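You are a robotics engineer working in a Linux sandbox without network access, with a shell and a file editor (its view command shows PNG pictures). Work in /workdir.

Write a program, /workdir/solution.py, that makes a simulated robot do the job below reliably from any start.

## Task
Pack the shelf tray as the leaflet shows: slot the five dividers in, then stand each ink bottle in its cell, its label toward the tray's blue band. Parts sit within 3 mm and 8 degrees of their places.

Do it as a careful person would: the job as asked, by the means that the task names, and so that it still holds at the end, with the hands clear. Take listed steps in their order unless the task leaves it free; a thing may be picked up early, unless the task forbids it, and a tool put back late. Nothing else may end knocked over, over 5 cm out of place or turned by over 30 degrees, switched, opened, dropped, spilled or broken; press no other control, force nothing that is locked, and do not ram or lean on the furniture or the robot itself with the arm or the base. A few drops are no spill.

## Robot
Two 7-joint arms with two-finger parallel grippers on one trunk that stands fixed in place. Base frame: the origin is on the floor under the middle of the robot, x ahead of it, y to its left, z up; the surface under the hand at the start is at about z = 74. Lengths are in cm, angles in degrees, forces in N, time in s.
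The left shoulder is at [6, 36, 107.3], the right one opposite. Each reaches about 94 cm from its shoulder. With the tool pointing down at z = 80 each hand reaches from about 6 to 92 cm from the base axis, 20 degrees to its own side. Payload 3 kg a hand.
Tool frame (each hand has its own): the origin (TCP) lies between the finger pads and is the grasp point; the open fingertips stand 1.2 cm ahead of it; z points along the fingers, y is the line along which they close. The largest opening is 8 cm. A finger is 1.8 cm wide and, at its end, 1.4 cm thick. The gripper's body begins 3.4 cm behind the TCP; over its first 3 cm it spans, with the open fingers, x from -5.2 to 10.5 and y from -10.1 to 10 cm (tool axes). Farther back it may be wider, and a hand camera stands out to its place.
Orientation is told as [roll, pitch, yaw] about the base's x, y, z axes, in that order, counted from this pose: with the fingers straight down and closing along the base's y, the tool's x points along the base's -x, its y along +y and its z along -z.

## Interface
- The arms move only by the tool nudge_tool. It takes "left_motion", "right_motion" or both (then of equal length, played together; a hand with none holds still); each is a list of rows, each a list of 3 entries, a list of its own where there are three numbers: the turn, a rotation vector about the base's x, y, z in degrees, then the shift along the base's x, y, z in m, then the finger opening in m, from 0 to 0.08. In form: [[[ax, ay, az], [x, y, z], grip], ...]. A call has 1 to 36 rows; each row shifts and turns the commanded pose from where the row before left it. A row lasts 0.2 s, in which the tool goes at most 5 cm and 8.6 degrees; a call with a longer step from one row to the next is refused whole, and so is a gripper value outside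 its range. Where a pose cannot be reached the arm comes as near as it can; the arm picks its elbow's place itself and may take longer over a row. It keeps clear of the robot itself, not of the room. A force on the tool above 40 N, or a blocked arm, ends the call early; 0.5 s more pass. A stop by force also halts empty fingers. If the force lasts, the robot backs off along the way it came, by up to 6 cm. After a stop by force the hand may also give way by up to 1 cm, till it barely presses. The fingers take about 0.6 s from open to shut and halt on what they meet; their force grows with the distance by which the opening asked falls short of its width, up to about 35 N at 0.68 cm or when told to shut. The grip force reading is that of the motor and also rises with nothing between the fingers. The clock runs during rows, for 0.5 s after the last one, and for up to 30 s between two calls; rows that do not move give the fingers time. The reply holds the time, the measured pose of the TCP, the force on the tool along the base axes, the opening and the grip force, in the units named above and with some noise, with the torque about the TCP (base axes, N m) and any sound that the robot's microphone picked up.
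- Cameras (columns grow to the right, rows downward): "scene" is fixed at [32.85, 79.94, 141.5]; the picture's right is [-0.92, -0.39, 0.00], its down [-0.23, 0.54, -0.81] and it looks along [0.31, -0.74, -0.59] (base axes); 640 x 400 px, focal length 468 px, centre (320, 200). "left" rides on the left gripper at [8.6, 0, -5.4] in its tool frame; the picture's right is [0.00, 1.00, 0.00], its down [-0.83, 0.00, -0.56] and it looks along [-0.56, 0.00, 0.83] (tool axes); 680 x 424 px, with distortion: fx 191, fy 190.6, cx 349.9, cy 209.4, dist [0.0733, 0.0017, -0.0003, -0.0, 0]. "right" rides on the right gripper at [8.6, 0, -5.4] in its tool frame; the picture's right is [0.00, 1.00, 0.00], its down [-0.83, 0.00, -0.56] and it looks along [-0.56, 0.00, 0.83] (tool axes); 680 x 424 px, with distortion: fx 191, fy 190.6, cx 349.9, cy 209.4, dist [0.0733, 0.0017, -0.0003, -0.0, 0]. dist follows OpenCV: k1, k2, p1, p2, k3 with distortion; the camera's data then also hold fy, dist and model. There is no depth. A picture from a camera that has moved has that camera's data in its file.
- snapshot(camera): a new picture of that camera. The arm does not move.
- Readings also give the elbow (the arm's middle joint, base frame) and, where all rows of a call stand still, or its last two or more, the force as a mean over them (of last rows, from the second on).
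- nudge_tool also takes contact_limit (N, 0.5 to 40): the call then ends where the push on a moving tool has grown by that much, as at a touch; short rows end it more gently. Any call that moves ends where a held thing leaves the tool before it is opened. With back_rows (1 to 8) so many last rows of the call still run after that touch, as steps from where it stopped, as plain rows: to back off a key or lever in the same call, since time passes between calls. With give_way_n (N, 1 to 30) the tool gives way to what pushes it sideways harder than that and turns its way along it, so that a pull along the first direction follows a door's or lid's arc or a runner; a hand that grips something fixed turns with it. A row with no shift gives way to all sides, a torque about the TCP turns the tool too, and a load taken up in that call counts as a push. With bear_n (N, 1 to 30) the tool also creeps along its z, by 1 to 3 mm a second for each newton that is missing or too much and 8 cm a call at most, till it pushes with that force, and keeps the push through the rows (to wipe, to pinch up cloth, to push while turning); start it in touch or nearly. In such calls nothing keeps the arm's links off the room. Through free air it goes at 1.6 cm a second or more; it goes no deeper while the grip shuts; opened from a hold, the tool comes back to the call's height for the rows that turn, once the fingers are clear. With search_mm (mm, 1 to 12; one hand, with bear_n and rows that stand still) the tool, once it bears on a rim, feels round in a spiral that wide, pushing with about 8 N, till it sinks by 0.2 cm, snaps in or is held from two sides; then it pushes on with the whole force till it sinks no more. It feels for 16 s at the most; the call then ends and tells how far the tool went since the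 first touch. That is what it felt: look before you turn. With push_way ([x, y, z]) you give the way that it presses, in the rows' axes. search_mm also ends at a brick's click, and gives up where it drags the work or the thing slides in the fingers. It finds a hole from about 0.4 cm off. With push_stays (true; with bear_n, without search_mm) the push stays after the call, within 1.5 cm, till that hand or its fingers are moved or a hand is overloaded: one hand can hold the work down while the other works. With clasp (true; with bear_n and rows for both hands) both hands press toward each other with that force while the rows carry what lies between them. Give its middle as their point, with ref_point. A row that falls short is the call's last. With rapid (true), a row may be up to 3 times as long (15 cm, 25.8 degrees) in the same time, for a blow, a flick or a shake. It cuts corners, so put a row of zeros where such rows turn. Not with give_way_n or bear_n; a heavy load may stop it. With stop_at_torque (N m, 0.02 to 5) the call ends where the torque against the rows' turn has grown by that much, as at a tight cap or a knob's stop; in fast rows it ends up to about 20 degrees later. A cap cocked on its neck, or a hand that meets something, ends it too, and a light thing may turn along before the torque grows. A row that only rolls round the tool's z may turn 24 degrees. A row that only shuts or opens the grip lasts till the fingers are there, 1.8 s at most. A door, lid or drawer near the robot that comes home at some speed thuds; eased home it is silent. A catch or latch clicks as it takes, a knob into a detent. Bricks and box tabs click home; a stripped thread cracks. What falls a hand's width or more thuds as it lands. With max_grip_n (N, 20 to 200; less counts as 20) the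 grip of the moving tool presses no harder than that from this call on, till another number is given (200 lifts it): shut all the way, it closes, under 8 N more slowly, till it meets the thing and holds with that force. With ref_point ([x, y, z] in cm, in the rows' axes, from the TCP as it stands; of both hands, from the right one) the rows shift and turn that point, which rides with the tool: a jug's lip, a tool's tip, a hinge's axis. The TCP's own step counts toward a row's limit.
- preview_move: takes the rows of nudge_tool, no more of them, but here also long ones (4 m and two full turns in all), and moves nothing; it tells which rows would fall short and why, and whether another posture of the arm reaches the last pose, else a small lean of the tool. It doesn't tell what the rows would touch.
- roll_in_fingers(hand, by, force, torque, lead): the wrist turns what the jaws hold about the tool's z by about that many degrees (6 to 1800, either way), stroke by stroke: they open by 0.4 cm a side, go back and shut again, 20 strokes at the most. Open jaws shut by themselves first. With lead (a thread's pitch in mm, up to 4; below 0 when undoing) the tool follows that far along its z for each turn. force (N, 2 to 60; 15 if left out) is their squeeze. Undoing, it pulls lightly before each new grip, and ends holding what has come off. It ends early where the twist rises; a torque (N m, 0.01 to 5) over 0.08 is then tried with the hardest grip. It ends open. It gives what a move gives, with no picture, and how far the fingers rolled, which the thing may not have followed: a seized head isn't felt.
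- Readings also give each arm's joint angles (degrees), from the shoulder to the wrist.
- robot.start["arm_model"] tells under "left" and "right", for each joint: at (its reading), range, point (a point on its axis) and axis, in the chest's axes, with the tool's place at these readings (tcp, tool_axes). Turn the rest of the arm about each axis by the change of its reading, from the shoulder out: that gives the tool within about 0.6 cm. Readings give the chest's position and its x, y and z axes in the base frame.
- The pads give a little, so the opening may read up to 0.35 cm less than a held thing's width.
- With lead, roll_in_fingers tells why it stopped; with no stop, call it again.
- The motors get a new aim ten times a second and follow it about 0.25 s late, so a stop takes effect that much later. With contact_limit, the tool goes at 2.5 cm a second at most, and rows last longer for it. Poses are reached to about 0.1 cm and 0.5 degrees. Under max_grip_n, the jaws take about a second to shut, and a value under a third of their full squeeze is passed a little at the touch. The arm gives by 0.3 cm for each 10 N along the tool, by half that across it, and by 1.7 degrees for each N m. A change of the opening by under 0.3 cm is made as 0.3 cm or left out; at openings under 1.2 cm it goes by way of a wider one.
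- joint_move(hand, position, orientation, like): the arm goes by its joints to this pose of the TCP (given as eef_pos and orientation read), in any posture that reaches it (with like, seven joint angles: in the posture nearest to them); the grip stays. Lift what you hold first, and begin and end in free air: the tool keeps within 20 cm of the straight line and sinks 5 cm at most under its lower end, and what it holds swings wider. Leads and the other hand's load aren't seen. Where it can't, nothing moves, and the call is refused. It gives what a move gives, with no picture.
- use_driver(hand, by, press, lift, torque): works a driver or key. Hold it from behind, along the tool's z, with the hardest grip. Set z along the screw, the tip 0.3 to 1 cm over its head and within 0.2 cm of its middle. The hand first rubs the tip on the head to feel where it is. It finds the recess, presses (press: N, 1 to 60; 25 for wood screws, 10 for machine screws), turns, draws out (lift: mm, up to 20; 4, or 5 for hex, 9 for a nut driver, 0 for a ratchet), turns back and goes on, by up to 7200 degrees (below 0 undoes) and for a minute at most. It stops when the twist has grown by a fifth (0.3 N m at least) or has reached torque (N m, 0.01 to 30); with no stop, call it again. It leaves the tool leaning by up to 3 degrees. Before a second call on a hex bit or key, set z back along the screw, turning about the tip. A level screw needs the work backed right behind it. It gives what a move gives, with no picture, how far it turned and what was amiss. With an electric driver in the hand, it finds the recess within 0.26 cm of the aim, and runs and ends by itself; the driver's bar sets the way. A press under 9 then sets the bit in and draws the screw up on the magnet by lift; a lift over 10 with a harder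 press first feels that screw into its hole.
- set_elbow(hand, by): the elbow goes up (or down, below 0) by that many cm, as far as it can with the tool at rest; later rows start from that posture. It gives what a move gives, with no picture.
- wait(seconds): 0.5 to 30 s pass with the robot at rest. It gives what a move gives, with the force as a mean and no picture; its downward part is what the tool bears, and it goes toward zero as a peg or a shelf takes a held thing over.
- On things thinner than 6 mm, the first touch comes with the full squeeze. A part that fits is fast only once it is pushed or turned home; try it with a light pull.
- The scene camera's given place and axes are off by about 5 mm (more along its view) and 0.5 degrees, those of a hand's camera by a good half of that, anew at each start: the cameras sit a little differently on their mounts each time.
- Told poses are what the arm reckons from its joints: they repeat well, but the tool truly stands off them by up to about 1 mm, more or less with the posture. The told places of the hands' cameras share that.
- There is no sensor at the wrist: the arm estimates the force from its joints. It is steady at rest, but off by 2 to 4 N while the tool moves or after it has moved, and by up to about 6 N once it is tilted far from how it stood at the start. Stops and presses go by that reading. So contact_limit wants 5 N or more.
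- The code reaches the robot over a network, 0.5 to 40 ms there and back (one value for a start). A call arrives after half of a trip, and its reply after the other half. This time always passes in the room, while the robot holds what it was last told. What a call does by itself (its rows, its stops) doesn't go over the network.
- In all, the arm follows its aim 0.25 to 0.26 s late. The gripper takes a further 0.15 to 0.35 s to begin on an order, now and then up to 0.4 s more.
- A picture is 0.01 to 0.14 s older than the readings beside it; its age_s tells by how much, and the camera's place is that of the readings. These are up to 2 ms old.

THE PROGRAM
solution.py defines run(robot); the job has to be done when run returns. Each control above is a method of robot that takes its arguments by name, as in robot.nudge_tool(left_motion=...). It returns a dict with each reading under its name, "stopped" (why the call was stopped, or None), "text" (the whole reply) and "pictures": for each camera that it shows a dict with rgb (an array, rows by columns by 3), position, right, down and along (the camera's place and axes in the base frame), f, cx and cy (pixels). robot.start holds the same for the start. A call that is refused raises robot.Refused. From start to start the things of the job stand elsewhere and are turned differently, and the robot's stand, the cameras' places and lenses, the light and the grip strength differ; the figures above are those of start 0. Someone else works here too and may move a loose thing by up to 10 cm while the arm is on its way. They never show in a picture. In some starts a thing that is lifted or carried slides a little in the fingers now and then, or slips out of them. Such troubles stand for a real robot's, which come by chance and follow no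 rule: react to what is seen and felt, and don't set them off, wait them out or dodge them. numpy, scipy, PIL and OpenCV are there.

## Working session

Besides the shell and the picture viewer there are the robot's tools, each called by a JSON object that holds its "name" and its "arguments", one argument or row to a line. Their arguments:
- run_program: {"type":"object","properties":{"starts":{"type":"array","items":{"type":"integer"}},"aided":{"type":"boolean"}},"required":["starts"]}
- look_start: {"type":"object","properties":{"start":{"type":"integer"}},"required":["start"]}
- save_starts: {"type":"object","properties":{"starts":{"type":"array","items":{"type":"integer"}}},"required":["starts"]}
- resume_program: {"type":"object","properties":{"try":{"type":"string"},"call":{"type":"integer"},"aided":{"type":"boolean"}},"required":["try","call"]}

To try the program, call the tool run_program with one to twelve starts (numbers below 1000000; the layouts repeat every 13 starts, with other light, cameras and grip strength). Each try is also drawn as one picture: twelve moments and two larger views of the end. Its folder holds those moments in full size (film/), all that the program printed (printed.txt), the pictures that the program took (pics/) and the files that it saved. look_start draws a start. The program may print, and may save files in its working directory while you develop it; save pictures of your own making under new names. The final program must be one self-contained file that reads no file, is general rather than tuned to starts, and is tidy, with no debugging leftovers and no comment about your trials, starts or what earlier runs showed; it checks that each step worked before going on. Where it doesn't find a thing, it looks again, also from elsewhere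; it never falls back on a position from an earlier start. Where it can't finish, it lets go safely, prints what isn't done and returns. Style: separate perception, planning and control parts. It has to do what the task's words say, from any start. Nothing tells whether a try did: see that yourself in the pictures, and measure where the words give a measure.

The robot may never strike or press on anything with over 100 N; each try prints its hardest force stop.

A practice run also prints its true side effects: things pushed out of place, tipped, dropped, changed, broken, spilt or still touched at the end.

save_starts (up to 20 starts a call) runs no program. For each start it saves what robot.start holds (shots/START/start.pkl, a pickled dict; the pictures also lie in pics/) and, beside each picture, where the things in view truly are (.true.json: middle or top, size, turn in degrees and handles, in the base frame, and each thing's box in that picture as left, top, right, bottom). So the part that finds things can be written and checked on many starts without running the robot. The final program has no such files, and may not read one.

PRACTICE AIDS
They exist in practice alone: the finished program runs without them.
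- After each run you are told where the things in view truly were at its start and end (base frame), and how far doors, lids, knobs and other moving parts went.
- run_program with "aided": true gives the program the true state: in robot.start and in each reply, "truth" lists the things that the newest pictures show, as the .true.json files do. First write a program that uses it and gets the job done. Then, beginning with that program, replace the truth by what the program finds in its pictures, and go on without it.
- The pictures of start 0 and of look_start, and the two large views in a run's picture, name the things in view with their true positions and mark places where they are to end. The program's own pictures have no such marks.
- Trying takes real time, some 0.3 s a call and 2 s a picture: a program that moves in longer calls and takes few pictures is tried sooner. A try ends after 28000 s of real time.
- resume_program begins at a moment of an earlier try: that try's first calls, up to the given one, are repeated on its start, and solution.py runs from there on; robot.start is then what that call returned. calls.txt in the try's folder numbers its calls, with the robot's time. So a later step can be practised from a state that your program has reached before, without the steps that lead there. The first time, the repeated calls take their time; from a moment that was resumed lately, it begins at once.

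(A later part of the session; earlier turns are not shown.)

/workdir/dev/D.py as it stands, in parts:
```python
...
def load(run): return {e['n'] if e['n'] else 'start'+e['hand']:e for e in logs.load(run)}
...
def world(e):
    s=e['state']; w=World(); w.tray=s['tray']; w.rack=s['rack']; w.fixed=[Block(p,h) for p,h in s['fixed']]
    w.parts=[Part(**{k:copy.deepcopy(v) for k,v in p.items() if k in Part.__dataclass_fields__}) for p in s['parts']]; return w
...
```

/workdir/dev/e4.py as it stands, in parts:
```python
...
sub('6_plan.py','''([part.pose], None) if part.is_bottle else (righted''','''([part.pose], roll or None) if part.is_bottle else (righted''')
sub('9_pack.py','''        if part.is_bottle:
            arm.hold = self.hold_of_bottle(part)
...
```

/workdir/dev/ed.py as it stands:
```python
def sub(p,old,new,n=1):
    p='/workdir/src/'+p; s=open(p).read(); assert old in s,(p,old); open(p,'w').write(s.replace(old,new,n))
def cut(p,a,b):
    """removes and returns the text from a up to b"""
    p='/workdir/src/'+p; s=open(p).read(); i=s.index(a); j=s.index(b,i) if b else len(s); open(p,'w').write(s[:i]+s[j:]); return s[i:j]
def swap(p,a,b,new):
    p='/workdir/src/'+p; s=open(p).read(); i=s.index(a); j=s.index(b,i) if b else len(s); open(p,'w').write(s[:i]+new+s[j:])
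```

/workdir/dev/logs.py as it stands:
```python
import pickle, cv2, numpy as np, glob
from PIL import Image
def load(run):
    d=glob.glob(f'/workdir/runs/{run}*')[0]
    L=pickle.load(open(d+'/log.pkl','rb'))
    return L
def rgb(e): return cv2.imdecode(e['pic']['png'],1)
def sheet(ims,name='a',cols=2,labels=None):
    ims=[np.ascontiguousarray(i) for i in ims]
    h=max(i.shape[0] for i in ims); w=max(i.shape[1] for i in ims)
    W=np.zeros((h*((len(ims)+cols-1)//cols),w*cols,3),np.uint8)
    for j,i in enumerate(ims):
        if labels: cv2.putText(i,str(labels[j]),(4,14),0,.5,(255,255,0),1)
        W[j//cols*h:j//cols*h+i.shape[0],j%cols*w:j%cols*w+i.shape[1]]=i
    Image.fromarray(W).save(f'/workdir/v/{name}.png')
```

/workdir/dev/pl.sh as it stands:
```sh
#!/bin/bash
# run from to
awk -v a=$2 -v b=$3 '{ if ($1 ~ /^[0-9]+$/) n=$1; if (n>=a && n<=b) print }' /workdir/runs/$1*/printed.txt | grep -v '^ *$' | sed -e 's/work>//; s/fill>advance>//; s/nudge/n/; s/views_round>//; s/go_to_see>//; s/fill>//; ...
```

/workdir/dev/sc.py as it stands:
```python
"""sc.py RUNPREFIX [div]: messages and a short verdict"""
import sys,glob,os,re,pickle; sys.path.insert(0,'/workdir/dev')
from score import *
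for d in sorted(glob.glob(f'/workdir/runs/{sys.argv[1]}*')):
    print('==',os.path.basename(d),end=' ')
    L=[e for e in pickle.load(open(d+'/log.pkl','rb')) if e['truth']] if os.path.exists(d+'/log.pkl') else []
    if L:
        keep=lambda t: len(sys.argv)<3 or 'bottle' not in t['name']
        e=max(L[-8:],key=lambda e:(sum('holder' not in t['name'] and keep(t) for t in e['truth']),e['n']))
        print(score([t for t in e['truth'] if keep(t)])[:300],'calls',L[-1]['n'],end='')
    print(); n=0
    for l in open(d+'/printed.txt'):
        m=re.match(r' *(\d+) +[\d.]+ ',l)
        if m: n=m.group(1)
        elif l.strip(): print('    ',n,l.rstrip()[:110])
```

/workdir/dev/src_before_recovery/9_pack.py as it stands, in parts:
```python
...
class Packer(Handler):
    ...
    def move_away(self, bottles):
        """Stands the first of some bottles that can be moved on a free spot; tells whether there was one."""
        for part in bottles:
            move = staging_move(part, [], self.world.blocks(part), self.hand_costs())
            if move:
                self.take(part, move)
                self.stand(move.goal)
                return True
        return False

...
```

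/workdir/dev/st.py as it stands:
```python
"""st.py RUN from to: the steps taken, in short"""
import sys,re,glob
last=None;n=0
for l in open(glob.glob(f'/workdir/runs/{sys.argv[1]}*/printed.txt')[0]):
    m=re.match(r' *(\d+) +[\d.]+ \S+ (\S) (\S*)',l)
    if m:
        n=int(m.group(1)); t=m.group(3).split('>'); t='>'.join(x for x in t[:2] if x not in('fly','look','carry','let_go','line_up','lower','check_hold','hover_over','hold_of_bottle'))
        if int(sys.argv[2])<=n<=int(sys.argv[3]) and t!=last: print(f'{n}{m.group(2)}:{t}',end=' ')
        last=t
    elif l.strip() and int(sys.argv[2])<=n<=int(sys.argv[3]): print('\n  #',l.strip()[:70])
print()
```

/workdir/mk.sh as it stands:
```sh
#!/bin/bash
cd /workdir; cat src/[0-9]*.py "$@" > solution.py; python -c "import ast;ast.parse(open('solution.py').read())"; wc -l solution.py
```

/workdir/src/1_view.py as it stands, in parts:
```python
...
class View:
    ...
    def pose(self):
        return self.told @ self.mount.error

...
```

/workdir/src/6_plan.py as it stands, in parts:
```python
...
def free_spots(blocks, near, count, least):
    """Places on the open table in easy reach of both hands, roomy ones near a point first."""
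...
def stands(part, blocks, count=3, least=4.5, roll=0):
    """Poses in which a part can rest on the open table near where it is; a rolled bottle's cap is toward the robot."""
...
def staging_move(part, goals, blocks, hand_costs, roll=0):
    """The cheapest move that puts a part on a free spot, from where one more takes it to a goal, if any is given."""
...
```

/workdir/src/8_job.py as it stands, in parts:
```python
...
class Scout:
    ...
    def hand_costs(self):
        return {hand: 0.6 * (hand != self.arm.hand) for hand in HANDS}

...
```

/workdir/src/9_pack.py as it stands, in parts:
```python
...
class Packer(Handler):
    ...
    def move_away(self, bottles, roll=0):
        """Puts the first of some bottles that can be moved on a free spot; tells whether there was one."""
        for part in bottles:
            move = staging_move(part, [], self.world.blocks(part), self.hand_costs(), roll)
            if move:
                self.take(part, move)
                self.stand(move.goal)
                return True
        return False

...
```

```bash
cd /workdir/dev; python st.py 022_start123 230 360; ./pl.sh 022_start123 236 292 | cut -c1-135; ./pl.sh 022_start127 221 268 | cut -c1-135
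```

```text
234r:take 240r:pack 
  # Setback: the blue bottle slipped out of the fingers.
241r:empty_hand 244r: 245r:locate>search_round 254r:pick_up_bottle>move_away 290r:look_everywhere>sweep 
  # Going on without one place: no blue part is in sight.
306l:take 312l:pack 319l:inspect 324l:pick_up_bottle>move_away 337l:read_label 339l:take 345l:pack 352l:inspect 356l:finish 
  # The tray is packed.

  # cpu 72

 236  435.6 n r take n4 p[80.9,-10.56,83.7] o[-0.1,-0.1,42.8] F[0.5,0.2,-2.5] g5.04 j[15,65,8] 
 237  437.5 n r take n7 p[80.91,-10.54,81.34] o[-0.1,-0.1,42.8] F[1.7,0.7,-1.7] g5.04 j[15,67,8] 
 238  439.1 n r take n1 p[80.89,-10.54,81.34] o[-0.1,-0.1,42.8] F[1.5,0.9,-1.7] g2.74 j[15,67,8] 
 239  439.1 snap r take>hold_of_bottle
 240  442.1 n r pack>carry n21 p[63.34,-5.13,83.18] o[-0.1,-0.2,61.6] F[1.7,-0.2,-1.5] g0.0 j[16,37,13] row 10 (right hand): the held t
Setback: the blue bottle slipped out of the fingers.
 241  443.4 n r empty_hand>let_go n1 p[63.35,-5.12,83.2] o[-0.1,-0.2,61.6] F[2.3,0.6,-1.1] g3.6 j[16,37,13] 
 242  444.9 n r empty_hand>let_go n5 p[63.34,-5.17,91.12] o[0.0,-0.2,61.6] F[1.0,1.3,-1.1] g3.6 j[14,29,15] 
 244  446.9 snap r look
 245  449.4 n r locate>search_round>fly n6 p[61.53,-8.33,89.32] o[-0.1,-0.2,60.3] F[1.3,-0.9,-1.7] g3.6 j[12,26,15] 
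 246  449.4 snap r locate>search_round>look
 247  455.6 n r locate>search_round>fly n24 p[68.03,-1.23,92.6] o[-0.1,-0.2,-140.1] F[1.5,0.1,-1.5] g3.6 j[-2,46,42] 
 248  456.7 set_e r locate>search_round>fly n0 p[68.05,-1.18,92.65] o[-0.2,-0.2,-140.1] F[2.0,0.5,-0.6] g3.6 j[9,40,26] 
 249  456.7 snap r locate>search_round>look
 250  464.9 n r locate>search_round>fly n35 p[60.46,-2.44,89.28] o[0.2,0.2,-40.3] F[2.9,1.7,-3.1] g3.6 j[51,30,-21] 
 251  464.9 snap r locate>search_round>look
 252  471.1 n r locate>search_round>fly n25 p[66.2,-7.35,89.28] o[-0.1,-0.1,140.2] F[0.4,-1.5,-0.8] g3.6 j[16,33,11] 
 253  471.1 snap r locate>search_round>look
 254  482.2 n r pick_up_bottle>move_away>take>hover_over>fly n6 p[67.42,-3.48,84.18] o[-3.2,0.6,139.3] F[-0.2,-0.2,-3.4] g6.4 j[18,41,1
 255  482.2 snap r pick_up_bottle>move_away>take>hover_over>look
 256  483.7 n r pick_up_bottle>move_away>take n4 p[67.35,-3.57,78.48] o[-0.3,1.4,138.9] F[0.9,1.7,-1.8] g6.4 j[20,48,9] 
 257  485.6 n r pick_up_bottle>move_away>take n7 p[67.41,-3.57,75.98] o[-0.3,1.4,138.9] F[1.2,0.5,-1.3] g6.4 j[21,51,8] 
 258  487.3 n r pick_up_bottle>move_away>take n1 p[67.4,-3.58,76.01] o[-0.3,1.4,138.9] F[1.1,1.4,-1.2] g4.38 j[21,51,8] 
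 259  489.3 n r pick_up_bottle>move_away>stand>carry n7 p[72.68,-4.65,78.02] o[0.0,0.0,134.9] F[1.5,1.0,-3.3] g4.38 j[18,56,9] 
 260  489.3 snap r pick_up_bottle>move_away>stand>check_hold>look
 261  490.6 n r pick_up_bottle>move_away>stand>line_up n3 p[72.67,-4.66,78.02] o[0.1,0.0,134.9] F[1.6,1.1,-3.3] g4.38 j[18,56,9] 
 262  492.3 n r pick_up_bottle>move_away>stand>lower n6 p[72.72,-4.7,76.17] o[0.1,0.0,135.0] F[2.5,0.3,-3.2] g4.38 j[19,58,9] 
 263  493.2 n r pick_up_bottle>move_away>stand>let_go n1 p[72.72,-4.7,76.2] o[0.0,0.0,135.0] F[2.6,0.4,-1.3] g5.39 j[19,58,9] 
 264  494.7 n r pick_up_bottle>move_away>stand>let_go n5 p[72.71,-4.65,84.24] o[0.0,0.0,134.9] F[1.3,-0.2,-1.7] g5.39 j[19,50,8] 
 265  494.7 snap r pick_up_bottle>move_away>stand>look
 266  498.1 n r pick_up_bottle>move_away>take>hover_over>fly n9 p[72.76,-4.64,84.07] o[-0.4,1.1,134.9] F[0.6,1.3,0.2] g6.38 j[19,50,8] 
 267  498.1 snap r pick_up_bottle>move_away>take>hover_over>look
 268  499.7 n r pick_up_bottle>move_away>take n4 p[72.76,-4.62,78.5] o[-0.7,2.1,134.5] F[1.1,0.6,-2.8] g6.38 j[20,55,7] 
 269  501.6 n r pick_up_bottle>move_away>take n7 p[72.78,-4.61,76.11] o[-0.7,2.1,134.5] F[1.0,0.0,-2.3] g6.38 j[20,58,7] 
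 270  503.2 n r pick_up_bottle>move_away>take n1 p[72.79,-4.62,76.12] o[-0.4,2.1,134.5] F[0.6,0.4,-1.8] g4.38 j[20,58,7] 
 271  505.0 n r pick_up_bottle>move_away>stand>carry n6 p[72.71,-4.72,77.94] o[-0.1,0.0,134.8] F[1.1,-0.6,-3.5] g4.38 j[19,56,8] 
 272  505.0 snap r pick_up_bottle>move_away>stand>check_hold>look
 273  506.3 n r pick_up_bottle>move_away>stand>line_up n3 p[72.69,-4.73,78.02] o[-0.1,0.0,134.8] F[1.6,-0.3,-3.4] g4.38 j[19,56,8] 
 274  508.0 n r pick_up_bottle>move_away>stand>lower n6 p[72.7,-4.72,76.19] o[-0.2,0.1,134.8] F[1.7,1.9,-2.9] g4.38 j[19,58,8] 
 275  509.1 n r pick_up_bottle>move_away>stand>let_go n1 p[72.7,-4.72,76.2] o[-0.2,0.0,135.3] F[1.7,2.2,-2.7] g5.39 j[19,58,8] 
 276  510.6 n r pick_up_bottle>move_away>stand>let_go n5 p[72.7,-4.75,84.18] o[-0.2,0.1,135.3] F[2.1,0.0,-1.2] g5.39 j[18,50,10] 
 277  510.6 snap r pick_up_bottle>move_away>stand>look
 278  518.5 n r pick_up_bottle>move_away>take>hover_over>fly n31 p[72.69,-4.69,84.1] o[0.1,-1.3,-44.9] F[0.6,1.7,-2.1] g6.38 j[42,52,-2
 279  518.5 snap r pick_up_bottle>move_away>take>hover_over>look
 280  520.0 n r pick_up_bottle>move_away>take n4 p[72.82,-4.89,78.39] o[0.2,1.5,-45.2] F[2.0,1.2,-1.0] g6.38 j[39,58,-20] 
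 281  521.9 n r pick_up_bottle>move_away>take n7 p[72.86,-4.82,76.02] o[0.2,1.4,-45.2] F[2.2,1.0,-1.6] g6.38 j[38,61,-19] 
 282  523.5 n r pick_up_bottle>move_away>take n1 p[72.82,-4.85,76.05] o[0.2,1.7,-45.2] F[2.7,-0.7,-1.4] g4.4 j[38,61,-19] 
 283  526.4 n r pick_up_bottle>move_away>stand>carry n11 p[68.97,-9.97,78.03] o[0.0,0.1,-0.2] F[2.1,0.5,-3.0] g4.38 j[35,48,-14] 
 284  526.4 snap r pick_up_bottle>move_away>stand>check_hold>look
 285  527.7 n r pick_up_bottle>move_away>stand>line_up n3 p[68.95,-9.97,78.0] o[0.0,0.1,-0.2] F[1.7,0.2,-2.8] g4.38 j[35,48,-14] 
 286  529.4 n r pick_up_bottle>move_away>stand>lower n6 p[68.94,-9.99,76.2] o[0.0,0.1,-0.2] F[1.5,0.1,-5.0] g4.38 j[34,50,-13] 
 287  530.3 n r pick_up_bottle>move_away>stand>let_go n1 p[68.94,-9.98,76.19] o[0.0,0.1,0.1] F[1.5,-0.8,-3.1] g5.39 j[34,50,-13] 
 288  531.8 n r pick_up_bottle>move_away>stand>let_go n5 p[68.97,-9.99,84.24] o[0.0,0.1,0.1] F[0.6,0.5,-1.2] g5.39 j[35,41,-15] 
 289  531.8 snap r pick_up_bottle>move_away>stand>look
 290  535.5 n r look_everywhere>sweep>fly n14 p[44.95,-27.95,97.95] o[-0.1,9.8,0.2] F[1.9,2.3,-1.2] g5.39 j[34,-14,-23] 
 291  535.5 snap r look_everywhere>sweep
 292  538.0 n r look_everywhere>sweep>fly n9 p[70.01,-46.04,97.94] o[0.1,0.1,40.0] F[2.5,-0.6,-2.0] g5.39 j[16,25,-28] 
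 221  495.1 n l pack>carry n20 p[63.4,3.16,85.66] o[0.2,0.0,-98.3] F[1.0,0.2,-1.4] g0.0 j[24,35,7] row 9 (left hand): the held thing le
Setback: the orange bottle slipped out of the fingers.
 222  496.2 n l empty_hand>let_go n1 p[63.42,3.13,85.65] o[0.2,0.0,-98.3] F[1.0,1.0,-0.7] g3.6 j[24,35,7] 
 223  497.8 n l empty_hand>let_go n5 p[63.43,3.21,93.71] o[0.2,0.0,-98.3] F[-1.6,1.4,-0.7] g3.6 j[23,28,8] 
 225  499.8 snap l look
 226  502.6 n l locate>search_round>fly n5 p[63.61,3.95,93.63] o[0.1,-19.9,-100.0] F[0.7,0.1,-3.0] g3.6 j[10,27,18] 
 227  502.6 snap l locate>search_round>look
 228  508.7 n l locate>search_round>fly n23 p[61.45,-0.14,89.34] o[-0.3,-0.1,59.8] F[-0.7,0.1,-0.7] g3.6 j[53,34,-22] 
 229  508.7 snap l locate>search_round>look
 230  517.4 n l locate>search_round>fly n36 p[66.89,1.88,89.31] o[-0.1,0.1,160.2] F[-1.4,0.4,-1.1] g3.6 j[9,40,24] 
 231  517.4 snap l locate>search_round>look
 232  524.2 n l locate>search_round>fly n25 p[59.81,4.46,89.31] o[-0.3,0.0,-20.2] F[0.3,1.6,-1.0] g3.6 j[38,26,-8] 
 233  524.2 snap l locate>search_round>look
 234  535.9 n l pick_up_bottle>slide_tray>fly n14 p[48.9,8.1,86.01] o[0.2,0.0,-109.5] F[2.3,0.3,0.9] g2.0 j[24,15,9] 
 235  535.9 snap l pick_up_bottle>slide_tray>look
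 236  537.7 n l pick_up_bottle>slide_tray n5 p[48.92,8.15,80.02] o[0.0,0.0,-109.8] F[-0.4,1.8,-1.3] g2.0 j[25,24,7] 
 237  539.7 n l pick_up_bottle>slide_tray n7 p[48.95,8.13,78.03] o[0.0,0.0,-109.8] F[1.3,1.5,-1.0] g2.0 j[25,27,6] 
 238  540.8 n l pick_up_bottle>slide_tray n1 p[48.95,8.13,78.04] o[0.0,0.0,-109.8] F[1.3,1.6,-0.6] g0.24 j[25,27,6] 
 239  543.2 n l pick_up_bottle>slide_tray n9 p[46.06,9.14,78.04] o[0.0,0.0,-109.8] F[0.7,-0.6,-0.4] g0.22 j[26,24,7] 
 240  544.3 n l pick_up_bottle>slide_tray>let_go n1 p[46.06,9.14,78.04] o[0.0,0.0,-109.8] F[1.0,-0.6,-0.4] g1.74 j[26,24,7] 
 241  545.9 n l pick_up_bottle>slide_tray>let_go n5 p[46.02,9.15,86.1] o[0.0,0.0,-109.8] F[1.0,-0.4,0.3] g1.74 j[25,11,8] 
 242  545.9 snap l pick_up_bottle>slide_tray>look
 243  550.3 n l pick_up_bottle>move_away>take>hover_over>fly n14 p[64.81,3.09,84.19] o[-0.1,15.5,-178.1] F[0.6,-0.4,-0.2] g6.38 j[20,36
 244  550.3 snap l pick_up_bottle>move_away>take>hover_over>look
 245  552.1 n l pick_up_bottle>move_away>take n4 p[64.77,3.17,78.5] o[0.4,15.3,-178.2] F[-0.1,-0.1,-1.0] g6.38 j[23,42,6] 
 246  554.1 n l pick_up_bottle>move_away>take n7 p[64.77,3.11,76.11] o[0.4,15.3,-178.2] F[-0.7,-1.2,-0.5] g6.38 j[23,46,5] 
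 247  555.7 n l pick_up_bottle>move_away>take n1 p[64.77,3.13,76.12] o[0.4,15.3,-178.2] F[-0.4,-1.3,-0.7] g4.4 j[23,45,5] 
 248  559.2 n l pick_up_bottle>move_away>stand>carry n14 p[70.66,6.73,77.97] o[-0.4,15.2,-135.0] F[1.0,1.3,-3.8] g4.4 j[28,50,-2] 
 249  559.2 snap l pick_up_bottle>move_away>stand>check_hold>look
 250  560.7 n l pick_up_bottle>move_away>stand>line_up n3 p[70.76,6.68,78.04] o[-0.3,15.2,-135.0] F[1.7,1.3,-3.7] g4.4 j[28,50,-2] 
 251  562.5 n l pick_up_bottle>move_away>stand>lower n6 p[70.75,6.7,76.16] o[0.2,15.2,-134.9] F[0.8,-1.2,-1.8] g4.4 j[28,52,-2] 
 252  563.6 n l pick_up_bottle>move_away>stand>let_go n1 p[70.76,6.69,76.19] o[0.2,15.2,-134.9] F[0.7,-0.8,-1.5] g5.39 j[28,52,-2] 
 253  565.2 n l pick_up_bottle>move_away>stand>let_go n5 p[70.74,6.72,84.19] o[0.2,15.2,-134.9] F[1.0,0.8,-1.1] g5.39 j[28,43,-2] 
 254  565.2 snap l pick_up_bottle>move_away>stand>look
 255  569.1 n l pick_up_bottle>move_away>take>hover_over>fly n10 p[70.71,6.72,84.1] o[0.2,0.9,-135.0] F[-1.0,1.2,-2.8] g6.38 j[19,44,7]
 256  569.1 snap l pick_up_bottle>move_away>take>hover_over>look
 257  570.7 n l pick_up_bottle>move_away>take n4 p[70.78,6.72,78.55] o[-0.3,0.3,-135.0] F[0.1,1.7,0.4] g6.38 j[19,51,7] 
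 258  572.6 n l pick_up_bottle>move_away>take n7 p[70.75,6.73,76.1] o[-0.3,0.3,-135.0] F[-1.1,0.0,-0.3] g6.38 j[19,54,7] 
 259  574.3 n l pick_up_bottle>move_away>take n1 p[70.75,6.73,76.1] o[-0.3,0.3,-134.6] F[-1.3,-0.1,-0.1] g4.4 j[19,54,7] 
 260  576.1 n l pick_up_bottle>move_away>stand>carry n6 p[70.7,6.71,78.01] o[-0.3,-0.2,-134.6] F[-1.3,-1.2,-2.2] g4.4 j[18,52,8] 
 261  576.1 snap l pick_up_bottle>move_away>stand>check_hold>look
 262  577.5 n l pick_up_bottle>move_away>stand>line_up n3 p[70.7,6.72,78.02] o[-0.3,-0.2,-135.1] F[-1.4,-1.6,-2.2] g4.4 j[18,52,8] 
 263  579.3 n l pick_up_bottle>move_away>stand>lower n6 p[70.69,6.71,76.17] o[0.1,-0.1,-135.2] F[0.5,-0.3,-2.8] g4.4 j[18,53,8] 
 264  580.5 n l pick_up_bottle>move_away>stand>let_go n1 p[70.73,6.71,76.24] o[0.1,-0.1,-135.2] F[0.6,-0.7,-1.4] g5.39 j[18,53,8] 
 265  582.0 n l pick_up_bottle>move_away>stand>let_go n5 p[70.72,6.7,84.24] o[0.2,-0.1,-135.1] F[1.4,1.3,-1.9] g5.39 j[18,45,7] 
 266  582.0 snap l pick_up_bottle>move_away>stand>look
 267  588.7 n l take>hover_over>use>fly n28 p[59.96,55.09,101.09] o[-0.1,-0.3,-0.1] F[0.6,0.0,-1.8] g5.39 j[2,8,-23] 
 268  592.2 n r take>hover_over>fly n13 p[83.53,-16.02,89.55] o[0.1,-10.1,15.7] F[0.4,-0.9,2.1] g5.03 j[29,56,-23] 
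```

```bash
cd /workdir/dev; cat > /tmp/e.py <<'E'
import sys; sys.path.insert(0,'/workdir/dev')
from ed import *
sub('9_pack.py', '''        """Puts the first of some bottles that can be moved on a free spot; tells whether there was one."""
        for part in bottles:
            move = staging_move(part, [], self.world.blocks(part), self.hand_costs(), roll)
''', '''        """Stands the first of some bottles that can be moved on a free spot; tells whether there was one.

        With a roll it is laid down instead, where it can be stood up from."""
        for part in bottles:
            blocks = self.world.blocks(part)
            move = staging_move(part, stands(part, blocks) if roll else [], blocks, self.hand_costs(), roll)
''')
E
python /tmp/e.py; cat > z9.py <<'E'
from D import *
import time
for run,n,kind in (('022_start123',254,'blue'),('022_start123',266,'blue'),('022_start127',234,'orange'),('022_start127',243,'orange'),('022_start127',255,'orange'),('020_start7',351,'green')):
    e=load(run)[n]; w=world(e)
    for p in w.parts:
        if p.kind==kind and p.is_loose and not p.is_upright:
            t=time.time(); bl=w.blocks(p); p.tried=[]
            m0=staging_move(p,[],bl,{'left':0,'right':0},0)
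            m=staging_move(p,stands(p,bl),bl,{'left':0,'right':0},90)
            print(run,n,p.middle,p.pose[:3,2],m0 and m0.cost,m and (m.hand,round(m.cost,1),m.goal[:3,3],m.goal[:3,2]),round(time.time()-t,1))
            if m:
                p.pose=m.goal
                m=staging_move(p,[],w.blocks(p),{'left':0,'right':0},0); print('   onward',m and m.cost)
            else: print([s[:2,3] for s in free_spots(bl,p.middle,3,6.5)])
E
python z9.py
```

```text
022_start123 254 [66.67 -2.93 76.19] [-0.76  0.65 -0.01] None ('right', np.float64(4.7), array([ 76.76, -14.76,  76.2 ]), array([-0.71,  0.71,  0.  ])) 2.2
   onward 4.192272855592644
022_start123 266 [72.07 -3.91 76.05] [-0.7   0.71 -0.02] None ('right', np.float64(4.5), array([ 76.76, -16.76,  76.2 ]), array([-0.71,  0.71,  0.  ])) 2.0
   onward 4.194431127938242
022_start127 234 [63.79  3.11 76.18] [-1.   -0.03 -0.01] None None 0.1
[array([72.,  6.]), array([44., 28.]), array([66.,  2.])]
022_start127 243 [63.79  3.11 76.18] [-1.   -0.03 -0.01] None ('left', np.float64(7.2), array([77.9, 12. , 76.2]), array([-1.,  0.,  0.])) 2.3
   onward 4.403026170270081
022_start127 255 [70.04  5.98 76.06] [-0.7  -0.71 -0.01] None ('left', np.float64(4.4), array([76.76, 14.76, 76.2 ]), array([-0.71, -0.71,  0.  ])) 2.0
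   onward 4.315191244706942
020_start7 351 [73.27  2.15 76.85] [ 0.77 -0.64 -0.03] None ('right', np.float64(7.7), array([ 63.9, -20. ,  76.9]), array([-1.,  0.,  0.])) 1.2
   onward 3.7826428525792757
```

```bash
cd /workdir; ./mk.sh dev/tail.py
```

```text
2792 solution.py
```

{"name": "run_program", "arguments": {
  "starts": [140,153,166]
}}

```text
start 140: the program ran to its end; ended at 512 s after 274 calls; force stops 0; side effects: none; picture: runs/023_start140/film.png
truly, at the start (base frame, cm): shelf tray middle [54.0, 7.8, 76.0], turned 70.0 degrees; long divider middle [82.4, 36.0, 76.6], turned -97.0 degrees; short divider middle [74.0, 44.6, 76.6], turned -7.0 degrees; short divider middle [73.3, 39.2, 76.6], turned -7.0 degrees; short divider middle [72.6, 33.7, 76.6], turned -7.0 degrees; short divider middle [71.8, 28.3, 76.6], turned -7.0 degrees; red ink bottle middle [52.8, -33.8, 77.9], turned -42.0 degrees; red ink bottle middle [65.5, -34.4, 77.9], turned -82.0 degrees; orange ink bottle middle [76.0, 5.6, 77.9], turned 93.0 degrees; orange ink bottle middle [83.6, -16.0, 77.9], turned -75.0 degrees; green ink bottle middle [50.2, -20.3, 77.9], turned 139.0 degrees; green ink bottle middle [66.8, -17.6, 77.9], turned 156.0 degrees; blue ink bottle middle [68.8, -8.0, 77.9], turned 88.0 degrees; blue ink bottle middle [78.1, -30.5, 77.9], turned 115.0 degrees; purple ink bottle middle [57.9, -10.0, 77.9], turned -96.0 degrees; purple ink bottle middle [74.8, -18.5, 77.9], turned -95.0 degrees
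truly, at the end (base frame, cm): shelf tray middle [54.0, 7.6, 76.0], turned 69.0 degrees; long divider middle [54.0, 7.6, 76.2], turned -111.0 degrees; short divider middle [51.3, 0.6, 76.2], turned -21.0 degrees; short divider middle [53.1, 5.3, 76.2], turned -21.0 degrees; short divider middle [54.9, 9.9, 76.2], turned -21.0 degrees; short divider middle [56.6, 14.6, 76.2], turned -21.0 degrees; red ink bottle middle [48.2, -0.9, 78.3], turned 70.0 degrees; red ink bottle middle [52.8, -2.6, 78.3], turned 69.0 degrees; orange ink bottle middle [50.0, 3.8, 78.3], turned 69.0 degrees; orange ink bottle middle [54.7, 2.1, 78.3], turned 69.0 degrees; green ink bottle middle [56.4, 6.7, 78.3], turned 70.0 degrees; green ink bottle middle [51.6, 8.5, 78.3], turned 70.0 degrees; blue ink bottle middle [53.5, 13.2, 78.3], turned 69.0 degrees; blue ink bottle middle [58.1, 11.2, 78.3], turned 70.0 degrees; purple ink bottle middle [59.9, 16.0, 78.3], turned 70.0 degrees; purple ink bottle middle [55.2, 17.8, 78.3], turned 70.0 degrees

start 153: the program ran to its end; ended at 526 s after 290 calls; force stops 0; side effects: none; picture: runs/023_start153/film.png
truly, at the start (base frame, cm): shelf tray middle [54.0, 7.8, 76.0], turned 70.0 degrees; long divider middle [82.4, 36.0, 76.6], turned -97.0 degrees; short divider middle [74.0, 44.6, 76.6], turned -7.0 degrees; short divider middle [73.3, 39.2, 76.6], turned -7.0 degrees; short divider middle [72.6, 33.7, 76.6], turned -7.0 degrees; short divider middle [71.8, 28.3, 76.6], turned -7.0 degrees; red ink bottle middle [52.8, -33.8, 77.9], turned -42.0 degrees; red ink bottle middle [65.5, -34.4, 77.9], turned -82.0 degrees; orange ink bottle middle [76.0, 5.6, 77.9], turned 93.0 degrees; orange ink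 bottle middle [83.6, -16.0, 77.9], turned -75.0 degrees; green ink bottle middle [50.2, -20.3, 77.9], turned 139.0 degrees; green ink bottle middle [66.8, -17.6, 77.9], turned 156.0 degrees; blue ink bottle middle [68.8, -8.0, 77.9], turned 88.0 degrees; blue ink bottle middle [78.1, -30.5, 77.9], turned 115.0 degrees; purple ink bottle middle [57.9, -10.0, 77.9], turned -96.0 degrees; purple ink bottle middle [74.8, -18.5, 77.9], turned -95.0 degrees
truly, at the end (base frame, cm): shelf tray middle [54.3, 8.1, 76.0], turned 70.0 degrees; long divider middle [54.2, 8.1, 76.2], turned -110.0 degrees; short divider middle [51.7, 1.1, 76.2], turned -20.0 degrees; short divider middle [53.4, 5.8, 76.2], turned -20.0 degrees; short divider middle [55.1, 10.5, 76.2], turned -20.0 degrees; short divider middle [56.8, 15.2, 76.2], turned -20.0 degrees; red ink bottle middle [48.5, -0.4, 78.3], turned 70.0 degrees; red ink bottle middle [53.2, -2.0, 78.3], turned 69.0 degrees; orange ink bottle middle [50.4, 4.3, 78.3], turned 70.0 degrees; orange ink bottle middle [54.9, 2.7, 78.3], turned 73.0 degrees; green ink bottle middle [51.9, 9.0, 78.3], turned 70.0 degrees; green ink bottle middle [56.6, 7.3, 78.3], turned 71.0 degrees; blue ink bottle middle [53.7, 13.7, 78.3], turned 69.0 degrees; blue ink bottle middle [58.4, 11.9, 78.3], turned 70.0 degrees; purple ink bottle middle [60.0, 16.7, 78.3], turned 71.0 degrees; purple ink bottle middle [55.4, 18.5, 78.3], turned 71.0 degrees

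start 166: the program ran to its end; ended at 499 s after 274 calls; force stops 0; side effects: none; picture: runs/023_start166/film.png
truly, at the start (base frame, cm): shelf tray middle [54.0, 7.8, 76.0], turned 70.0 degrees; long divider middle [82.4, 36.0, 76.6], turned -97.0 degrees; short divider middle [74.0, 44.6, 76.6], turned -7.0 degrees; short divider middle [73.3, 39.2, 76.6], turned -7.0 degrees; short divider middle [72.6, 33.7, 76.6], turned -7.0 degrees; short divider middle [71.8, 28.3, 76.6], turned -7.0 degrees; red ink bottle middle [52.8, -33.8, 77.9], turned -42.0 degrees; red ink bottle middle [65.5, -34.4, 77.9], turned -82.0 degrees; orange ink bottle middle [76.0, 5.6, 77.9], turned 93.0 degrees; orange ink bottle middle [83.6, -16.0, 77.9], turned -75.0 degrees; green ink bottle middle [50.2, -20.3, 77.9], turned 139.0 degrees; green ink bottle middle [66.8, -17.6, 77.9], turned 156.0 degrees; blue ink bottle middle [68.8, -8.0, 77.9], turned 88.0 degrees; blue ink bottle middle [78.1, -30.5, 77.9], turned 115.0 degrees; purple ink bottle middle [57.9, -10.0, 77.9], turned -96.0 degrees; purple ink bottle middle [74.8, -18.5, 77.9], turned -95.0 degrees
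truly, at the end (base frame, cm): shelf tray middle [53.7, 8.1, 76.0], turned 69.0 degrees; long divider middle [53.7, 8.1, 76.2], turned -110.0 degrees; short divider middle [51.1, 1.1, 76.2], turned -20.0 degrees; short divider middle [52.8, 5.8, 76.2], turned -21.0 degrees; short divider middle [54.6, 10.5, 76.2], turned -21.0 degrees; short divider middle [56.3, 15.2, 76.2], turned -21.0 degrees; red ink bottle middle [48.0, -0.3, 78.3], turned 69.0 degrees; red ink bottle middle [52.6, -2.0, 78.3], turned 68.0 degrees; orange ink bottle middle [49.7, 4.4, 78.3], turned 70.0 degrees; orange ink bottle middle [54.4, 2.6, 78.3], turned 70.0 degrees; green ink bottle middle [51.4, 9.1, 78.3], turned 70.0 degrees; green ink bottle middle [56.1, 7.2, 78.3], turned 70.0 degrees; blue ink bottle middle [53.2, 13.7, 78.3], turned 69.0 degrees; blue ink bottle middle [57.9, 12.0, 78.3], turned 70.0 degrees; purple ink bottle middle [59.6, 16.6, 78.3], turned 70.0 degrees; purple ink bottle middle [54.9, 18.5, 78.3], turned 70.0 degrees
```

```bash
cd /workdir; python dev/sc.py 023; for s in 140 153 166; do python dev/st.py 023_start$s 30 70; done; dev/pl.sh 023_start140 36 56 | cut -c1-140; grep -n "slipped" runs/02[23]*/printed.txt -B1 | grep carry | sed -e 's/runs.//; s/.printed.txt//' | awk '{print $1,$2,$3,$6,$7,$8,$9,$10}'
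```

```text
== 023_start140 
     274 The tray is packed.
     274 cpu 57
== 023_start153 
     290 The tray is packed.
     290 cpu 64
== 023_start166 
     274 The tray is packed.
     274 cpu 57
31l:survey>find_rack 35l:survey>find_band 38l:take 44l:stand 51l:locate>search_round 59l:take 65l:pack 
31l:survey>find_rack 35l:survey>find_band 38l:take 44l:stand 51l:locate>search_round 59l:take 65l:pack 
31l:survey>find_rack 35l:survey>find_band 38l:take 44l:stand 51l:locate>search_round 59l:take 65l:pack 
  36   74.9 set_e l survey>find_band>fly n0 p[65.32,3.66,87.61] o[0.1,-19.9,159.9] F[-2.0,-1.1,-1.7] g8.0 j[17,49,16] 
  37   74.9 snap l survey>find_band>look
  38   80.6 n l take>hover_over>fly n19 p[83.9,47.05,86.35] o[0.1,-0.3,-97.8] F[-2.4,-0.1,-2.9] g3.01 j[-5,61,-6] 
  39   80.6 snap l take>hover_over>look
  40   82.1 n l take n4 p[83.88,47.05,80.81] o[0.1,-0.2,-97.8] F[-3.5,-2.5,-0.2] g3.01 j[-5,66,-6] 
  41   84.0 n l take n7 p[83.9,47.02,78.47] o[-0.2,0.1,-97.2] F[-3.3,0.7,-0.2] g3.01 j[-5,69,-6] 
  42   85.2 n l take n1 p[83.89,47.05,78.36] o[-0.2,0.1,-97.7] F[-1.6,1.2,-0.3] g0.25 j[-5,69,-6] 
  43   85.2 snap l take
  44   90.5 n l stand>carry n23 p[43.98,41.33,79.38] o[0.1,0.1,-90.0] F[-1.6,0.2,-0.6] g0.25 j[3,12,-8] 
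  45   90.5 snap l stand>check_hold>look
  46   91.8 n l stand>line_up n3 p[43.99,41.34,79.38] o[0.2,0.1,-90.0] F[-1.6,0.2,-0.6] g0.25 j[3,12,-8] 
  47   94.8 n l stand n19 p[43.97,41.32,77.55] o[0.2,0.1,-90.0] F[-2.3,-2.0,0.4] g0.25 j[2,16,-7] row 12 (left hand): the force on the tool 
  48   95.5 n l stand n1 p[43.97,41.32,77.55] o[0.2,0.1,-90.0] F[-2.4,-2.0,0.6] g0.25 j[2,16,-7] 
  49   96.4 n l stand>let_go n1 p[43.95,41.3,77.45] o[0.2,0.1,-90.0] F[-1.8,-0.6,0.4] g2.05 j[2,17,-7] 
  50   98.0 n l stand>let_go n5 p[43.99,41.34,85.47] o[0.2,0.1,-89.9] F[-1.3,-1.1,-1.3] g2.05 j[9,0,-17] 
  51  100.0 n l locate>search_round>fly n7 p[43.32,33.72,89.3] o[0.0,0.1,-79.9] F[-2.4,-0.1,-1.8] g2.05 j[12,-10,-9] 
  52  100.0 snap l locate>search_round>look
  53  105.3 n l locate>search_round>fly n22 p[43.33,26.28,89.3] o[-0.1,-0.1,80.1] F[-2.2,0.3,-2.0] g2.05 j[5,-8,10] 
  54  105.3 snap l locate>search_round>look
  55  113.4 n l locate>search_round>fly n36 p[47.93,30.15,89.3] o[-0.2,0.1,-179.9] F[-2.0,-0.3,-0.8] g2.05 j[5,-2,3] 
  56  113.4 snap l locate>search_round>look
022_start120-241- 241 434.2 pack>carry n36 p[76.45, -31.86, 83.23]
022_start123-240- 240 442.1 pack>carry n21 p[63.34, -5.13, 83.18]
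022_start124-147- 147 256.7 pack>carry n22 p[66.51, -20.21, 83.22]
022_start125-226- 226 392.7 pack>carry n27 p[63.2, -7.42, 83.72]
022_start126-128- 128 211.2 pack>carry n22 p[56.82, -10.7, 83.19]
022_start127-224- 221 495.1 pack>carry n20 p[63.4, 3.16, 85.66]
022_start127-407- 403 833.6 pick_up_bottle>move_away>stand>carry n23 p[67.54, 3.27, 80.7]
022_start129-171- 171 304.1 pack>carry n31 p[57.01, -36.85, 83.14]
022_start129-188- 188 334.4 pack>carry n30 p[48.63, -30.17, 83.13]
022_start129-204- 204 362.4 pack>carry n26 p[52.73, -33.34, 83.13]
```

```bash
cd /workdir && ls && ls dev && wc -l src/*.py && cat mk.sh && ls runs 2>/dev/null | tail -20
```

```text
dev
lay.py
mk.sh
pics
runs
shots
solution.py
src
start0
v
D.py
P.py
a.log
aided1.py
b.log
base.py
baseline1.py
cal.pkl
cases.pkl
drop.py
e1.py
e2.py
e3.py
e4.py
ed.py
ev.py
f_bot.py
f_div.py
f_lay.py
f_reach.py
force.py
found.pkl
g1.py
g2.py
g3.py
geo.py
grips.pkl
lint.py
logs.py
old_stray.py
pl.sh
poses_a.pkl
poses_b.pkl
poses_c.pkl
poses_d.pkl
reach.py
sc.py
score.py
src_before_recovery
st.py
t1.py
t10.py
t11.py
t12.py
t13.py
t14.py
t15.py
t2.py
t3.py
t4.py
t5.py
t6.py
t7.py
t8.py
t9.py
tail.py
u1.py
u2.py
u3.py
u4.py
u5.py
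u6.py
u7.py
w1.py
w2.py
w3.py
w4.py
w5.py
w6.py
w7.py
w8.py
w9.py
x1.py
x2.py
x3.py
x4.py
y1.py
y2.py
y3.py
y4.py
y5.py
y6.py
y7.py
y8.py
y9.py
z1.py
z2.py
z3.py
z4.py
z5.py
z6.py
z7.py
z8.py
z9.py
   127 src/0_head.py
   192 src/1_view.py
   176 src/2_card.py
   211 src/3_bottle.py
   158 src/4_table.py
   247 src/4_zstray.py
   339 src/5_world.py
   434 src/6_plan.py
   125 src/7_control.py
   260 src/8_job.py
   471 src/9_pack.py
  2740 total
#!/bin/bash
cd /workdir; cat src/[0-9]*.py "$@" > solution.py; python -c "import ast;ast.parse(open('solution.py').read())"; wc -l solution.py
020_start11
020_start12
020_start7
021_start1
021_start7
022_start118
022_start119
022_start120
022_start121
022_start122
022_start123
022_start124
022_start125
022_start126
022_start127
022_start128
022_start129
023_start140
023_start153
023_start166
```

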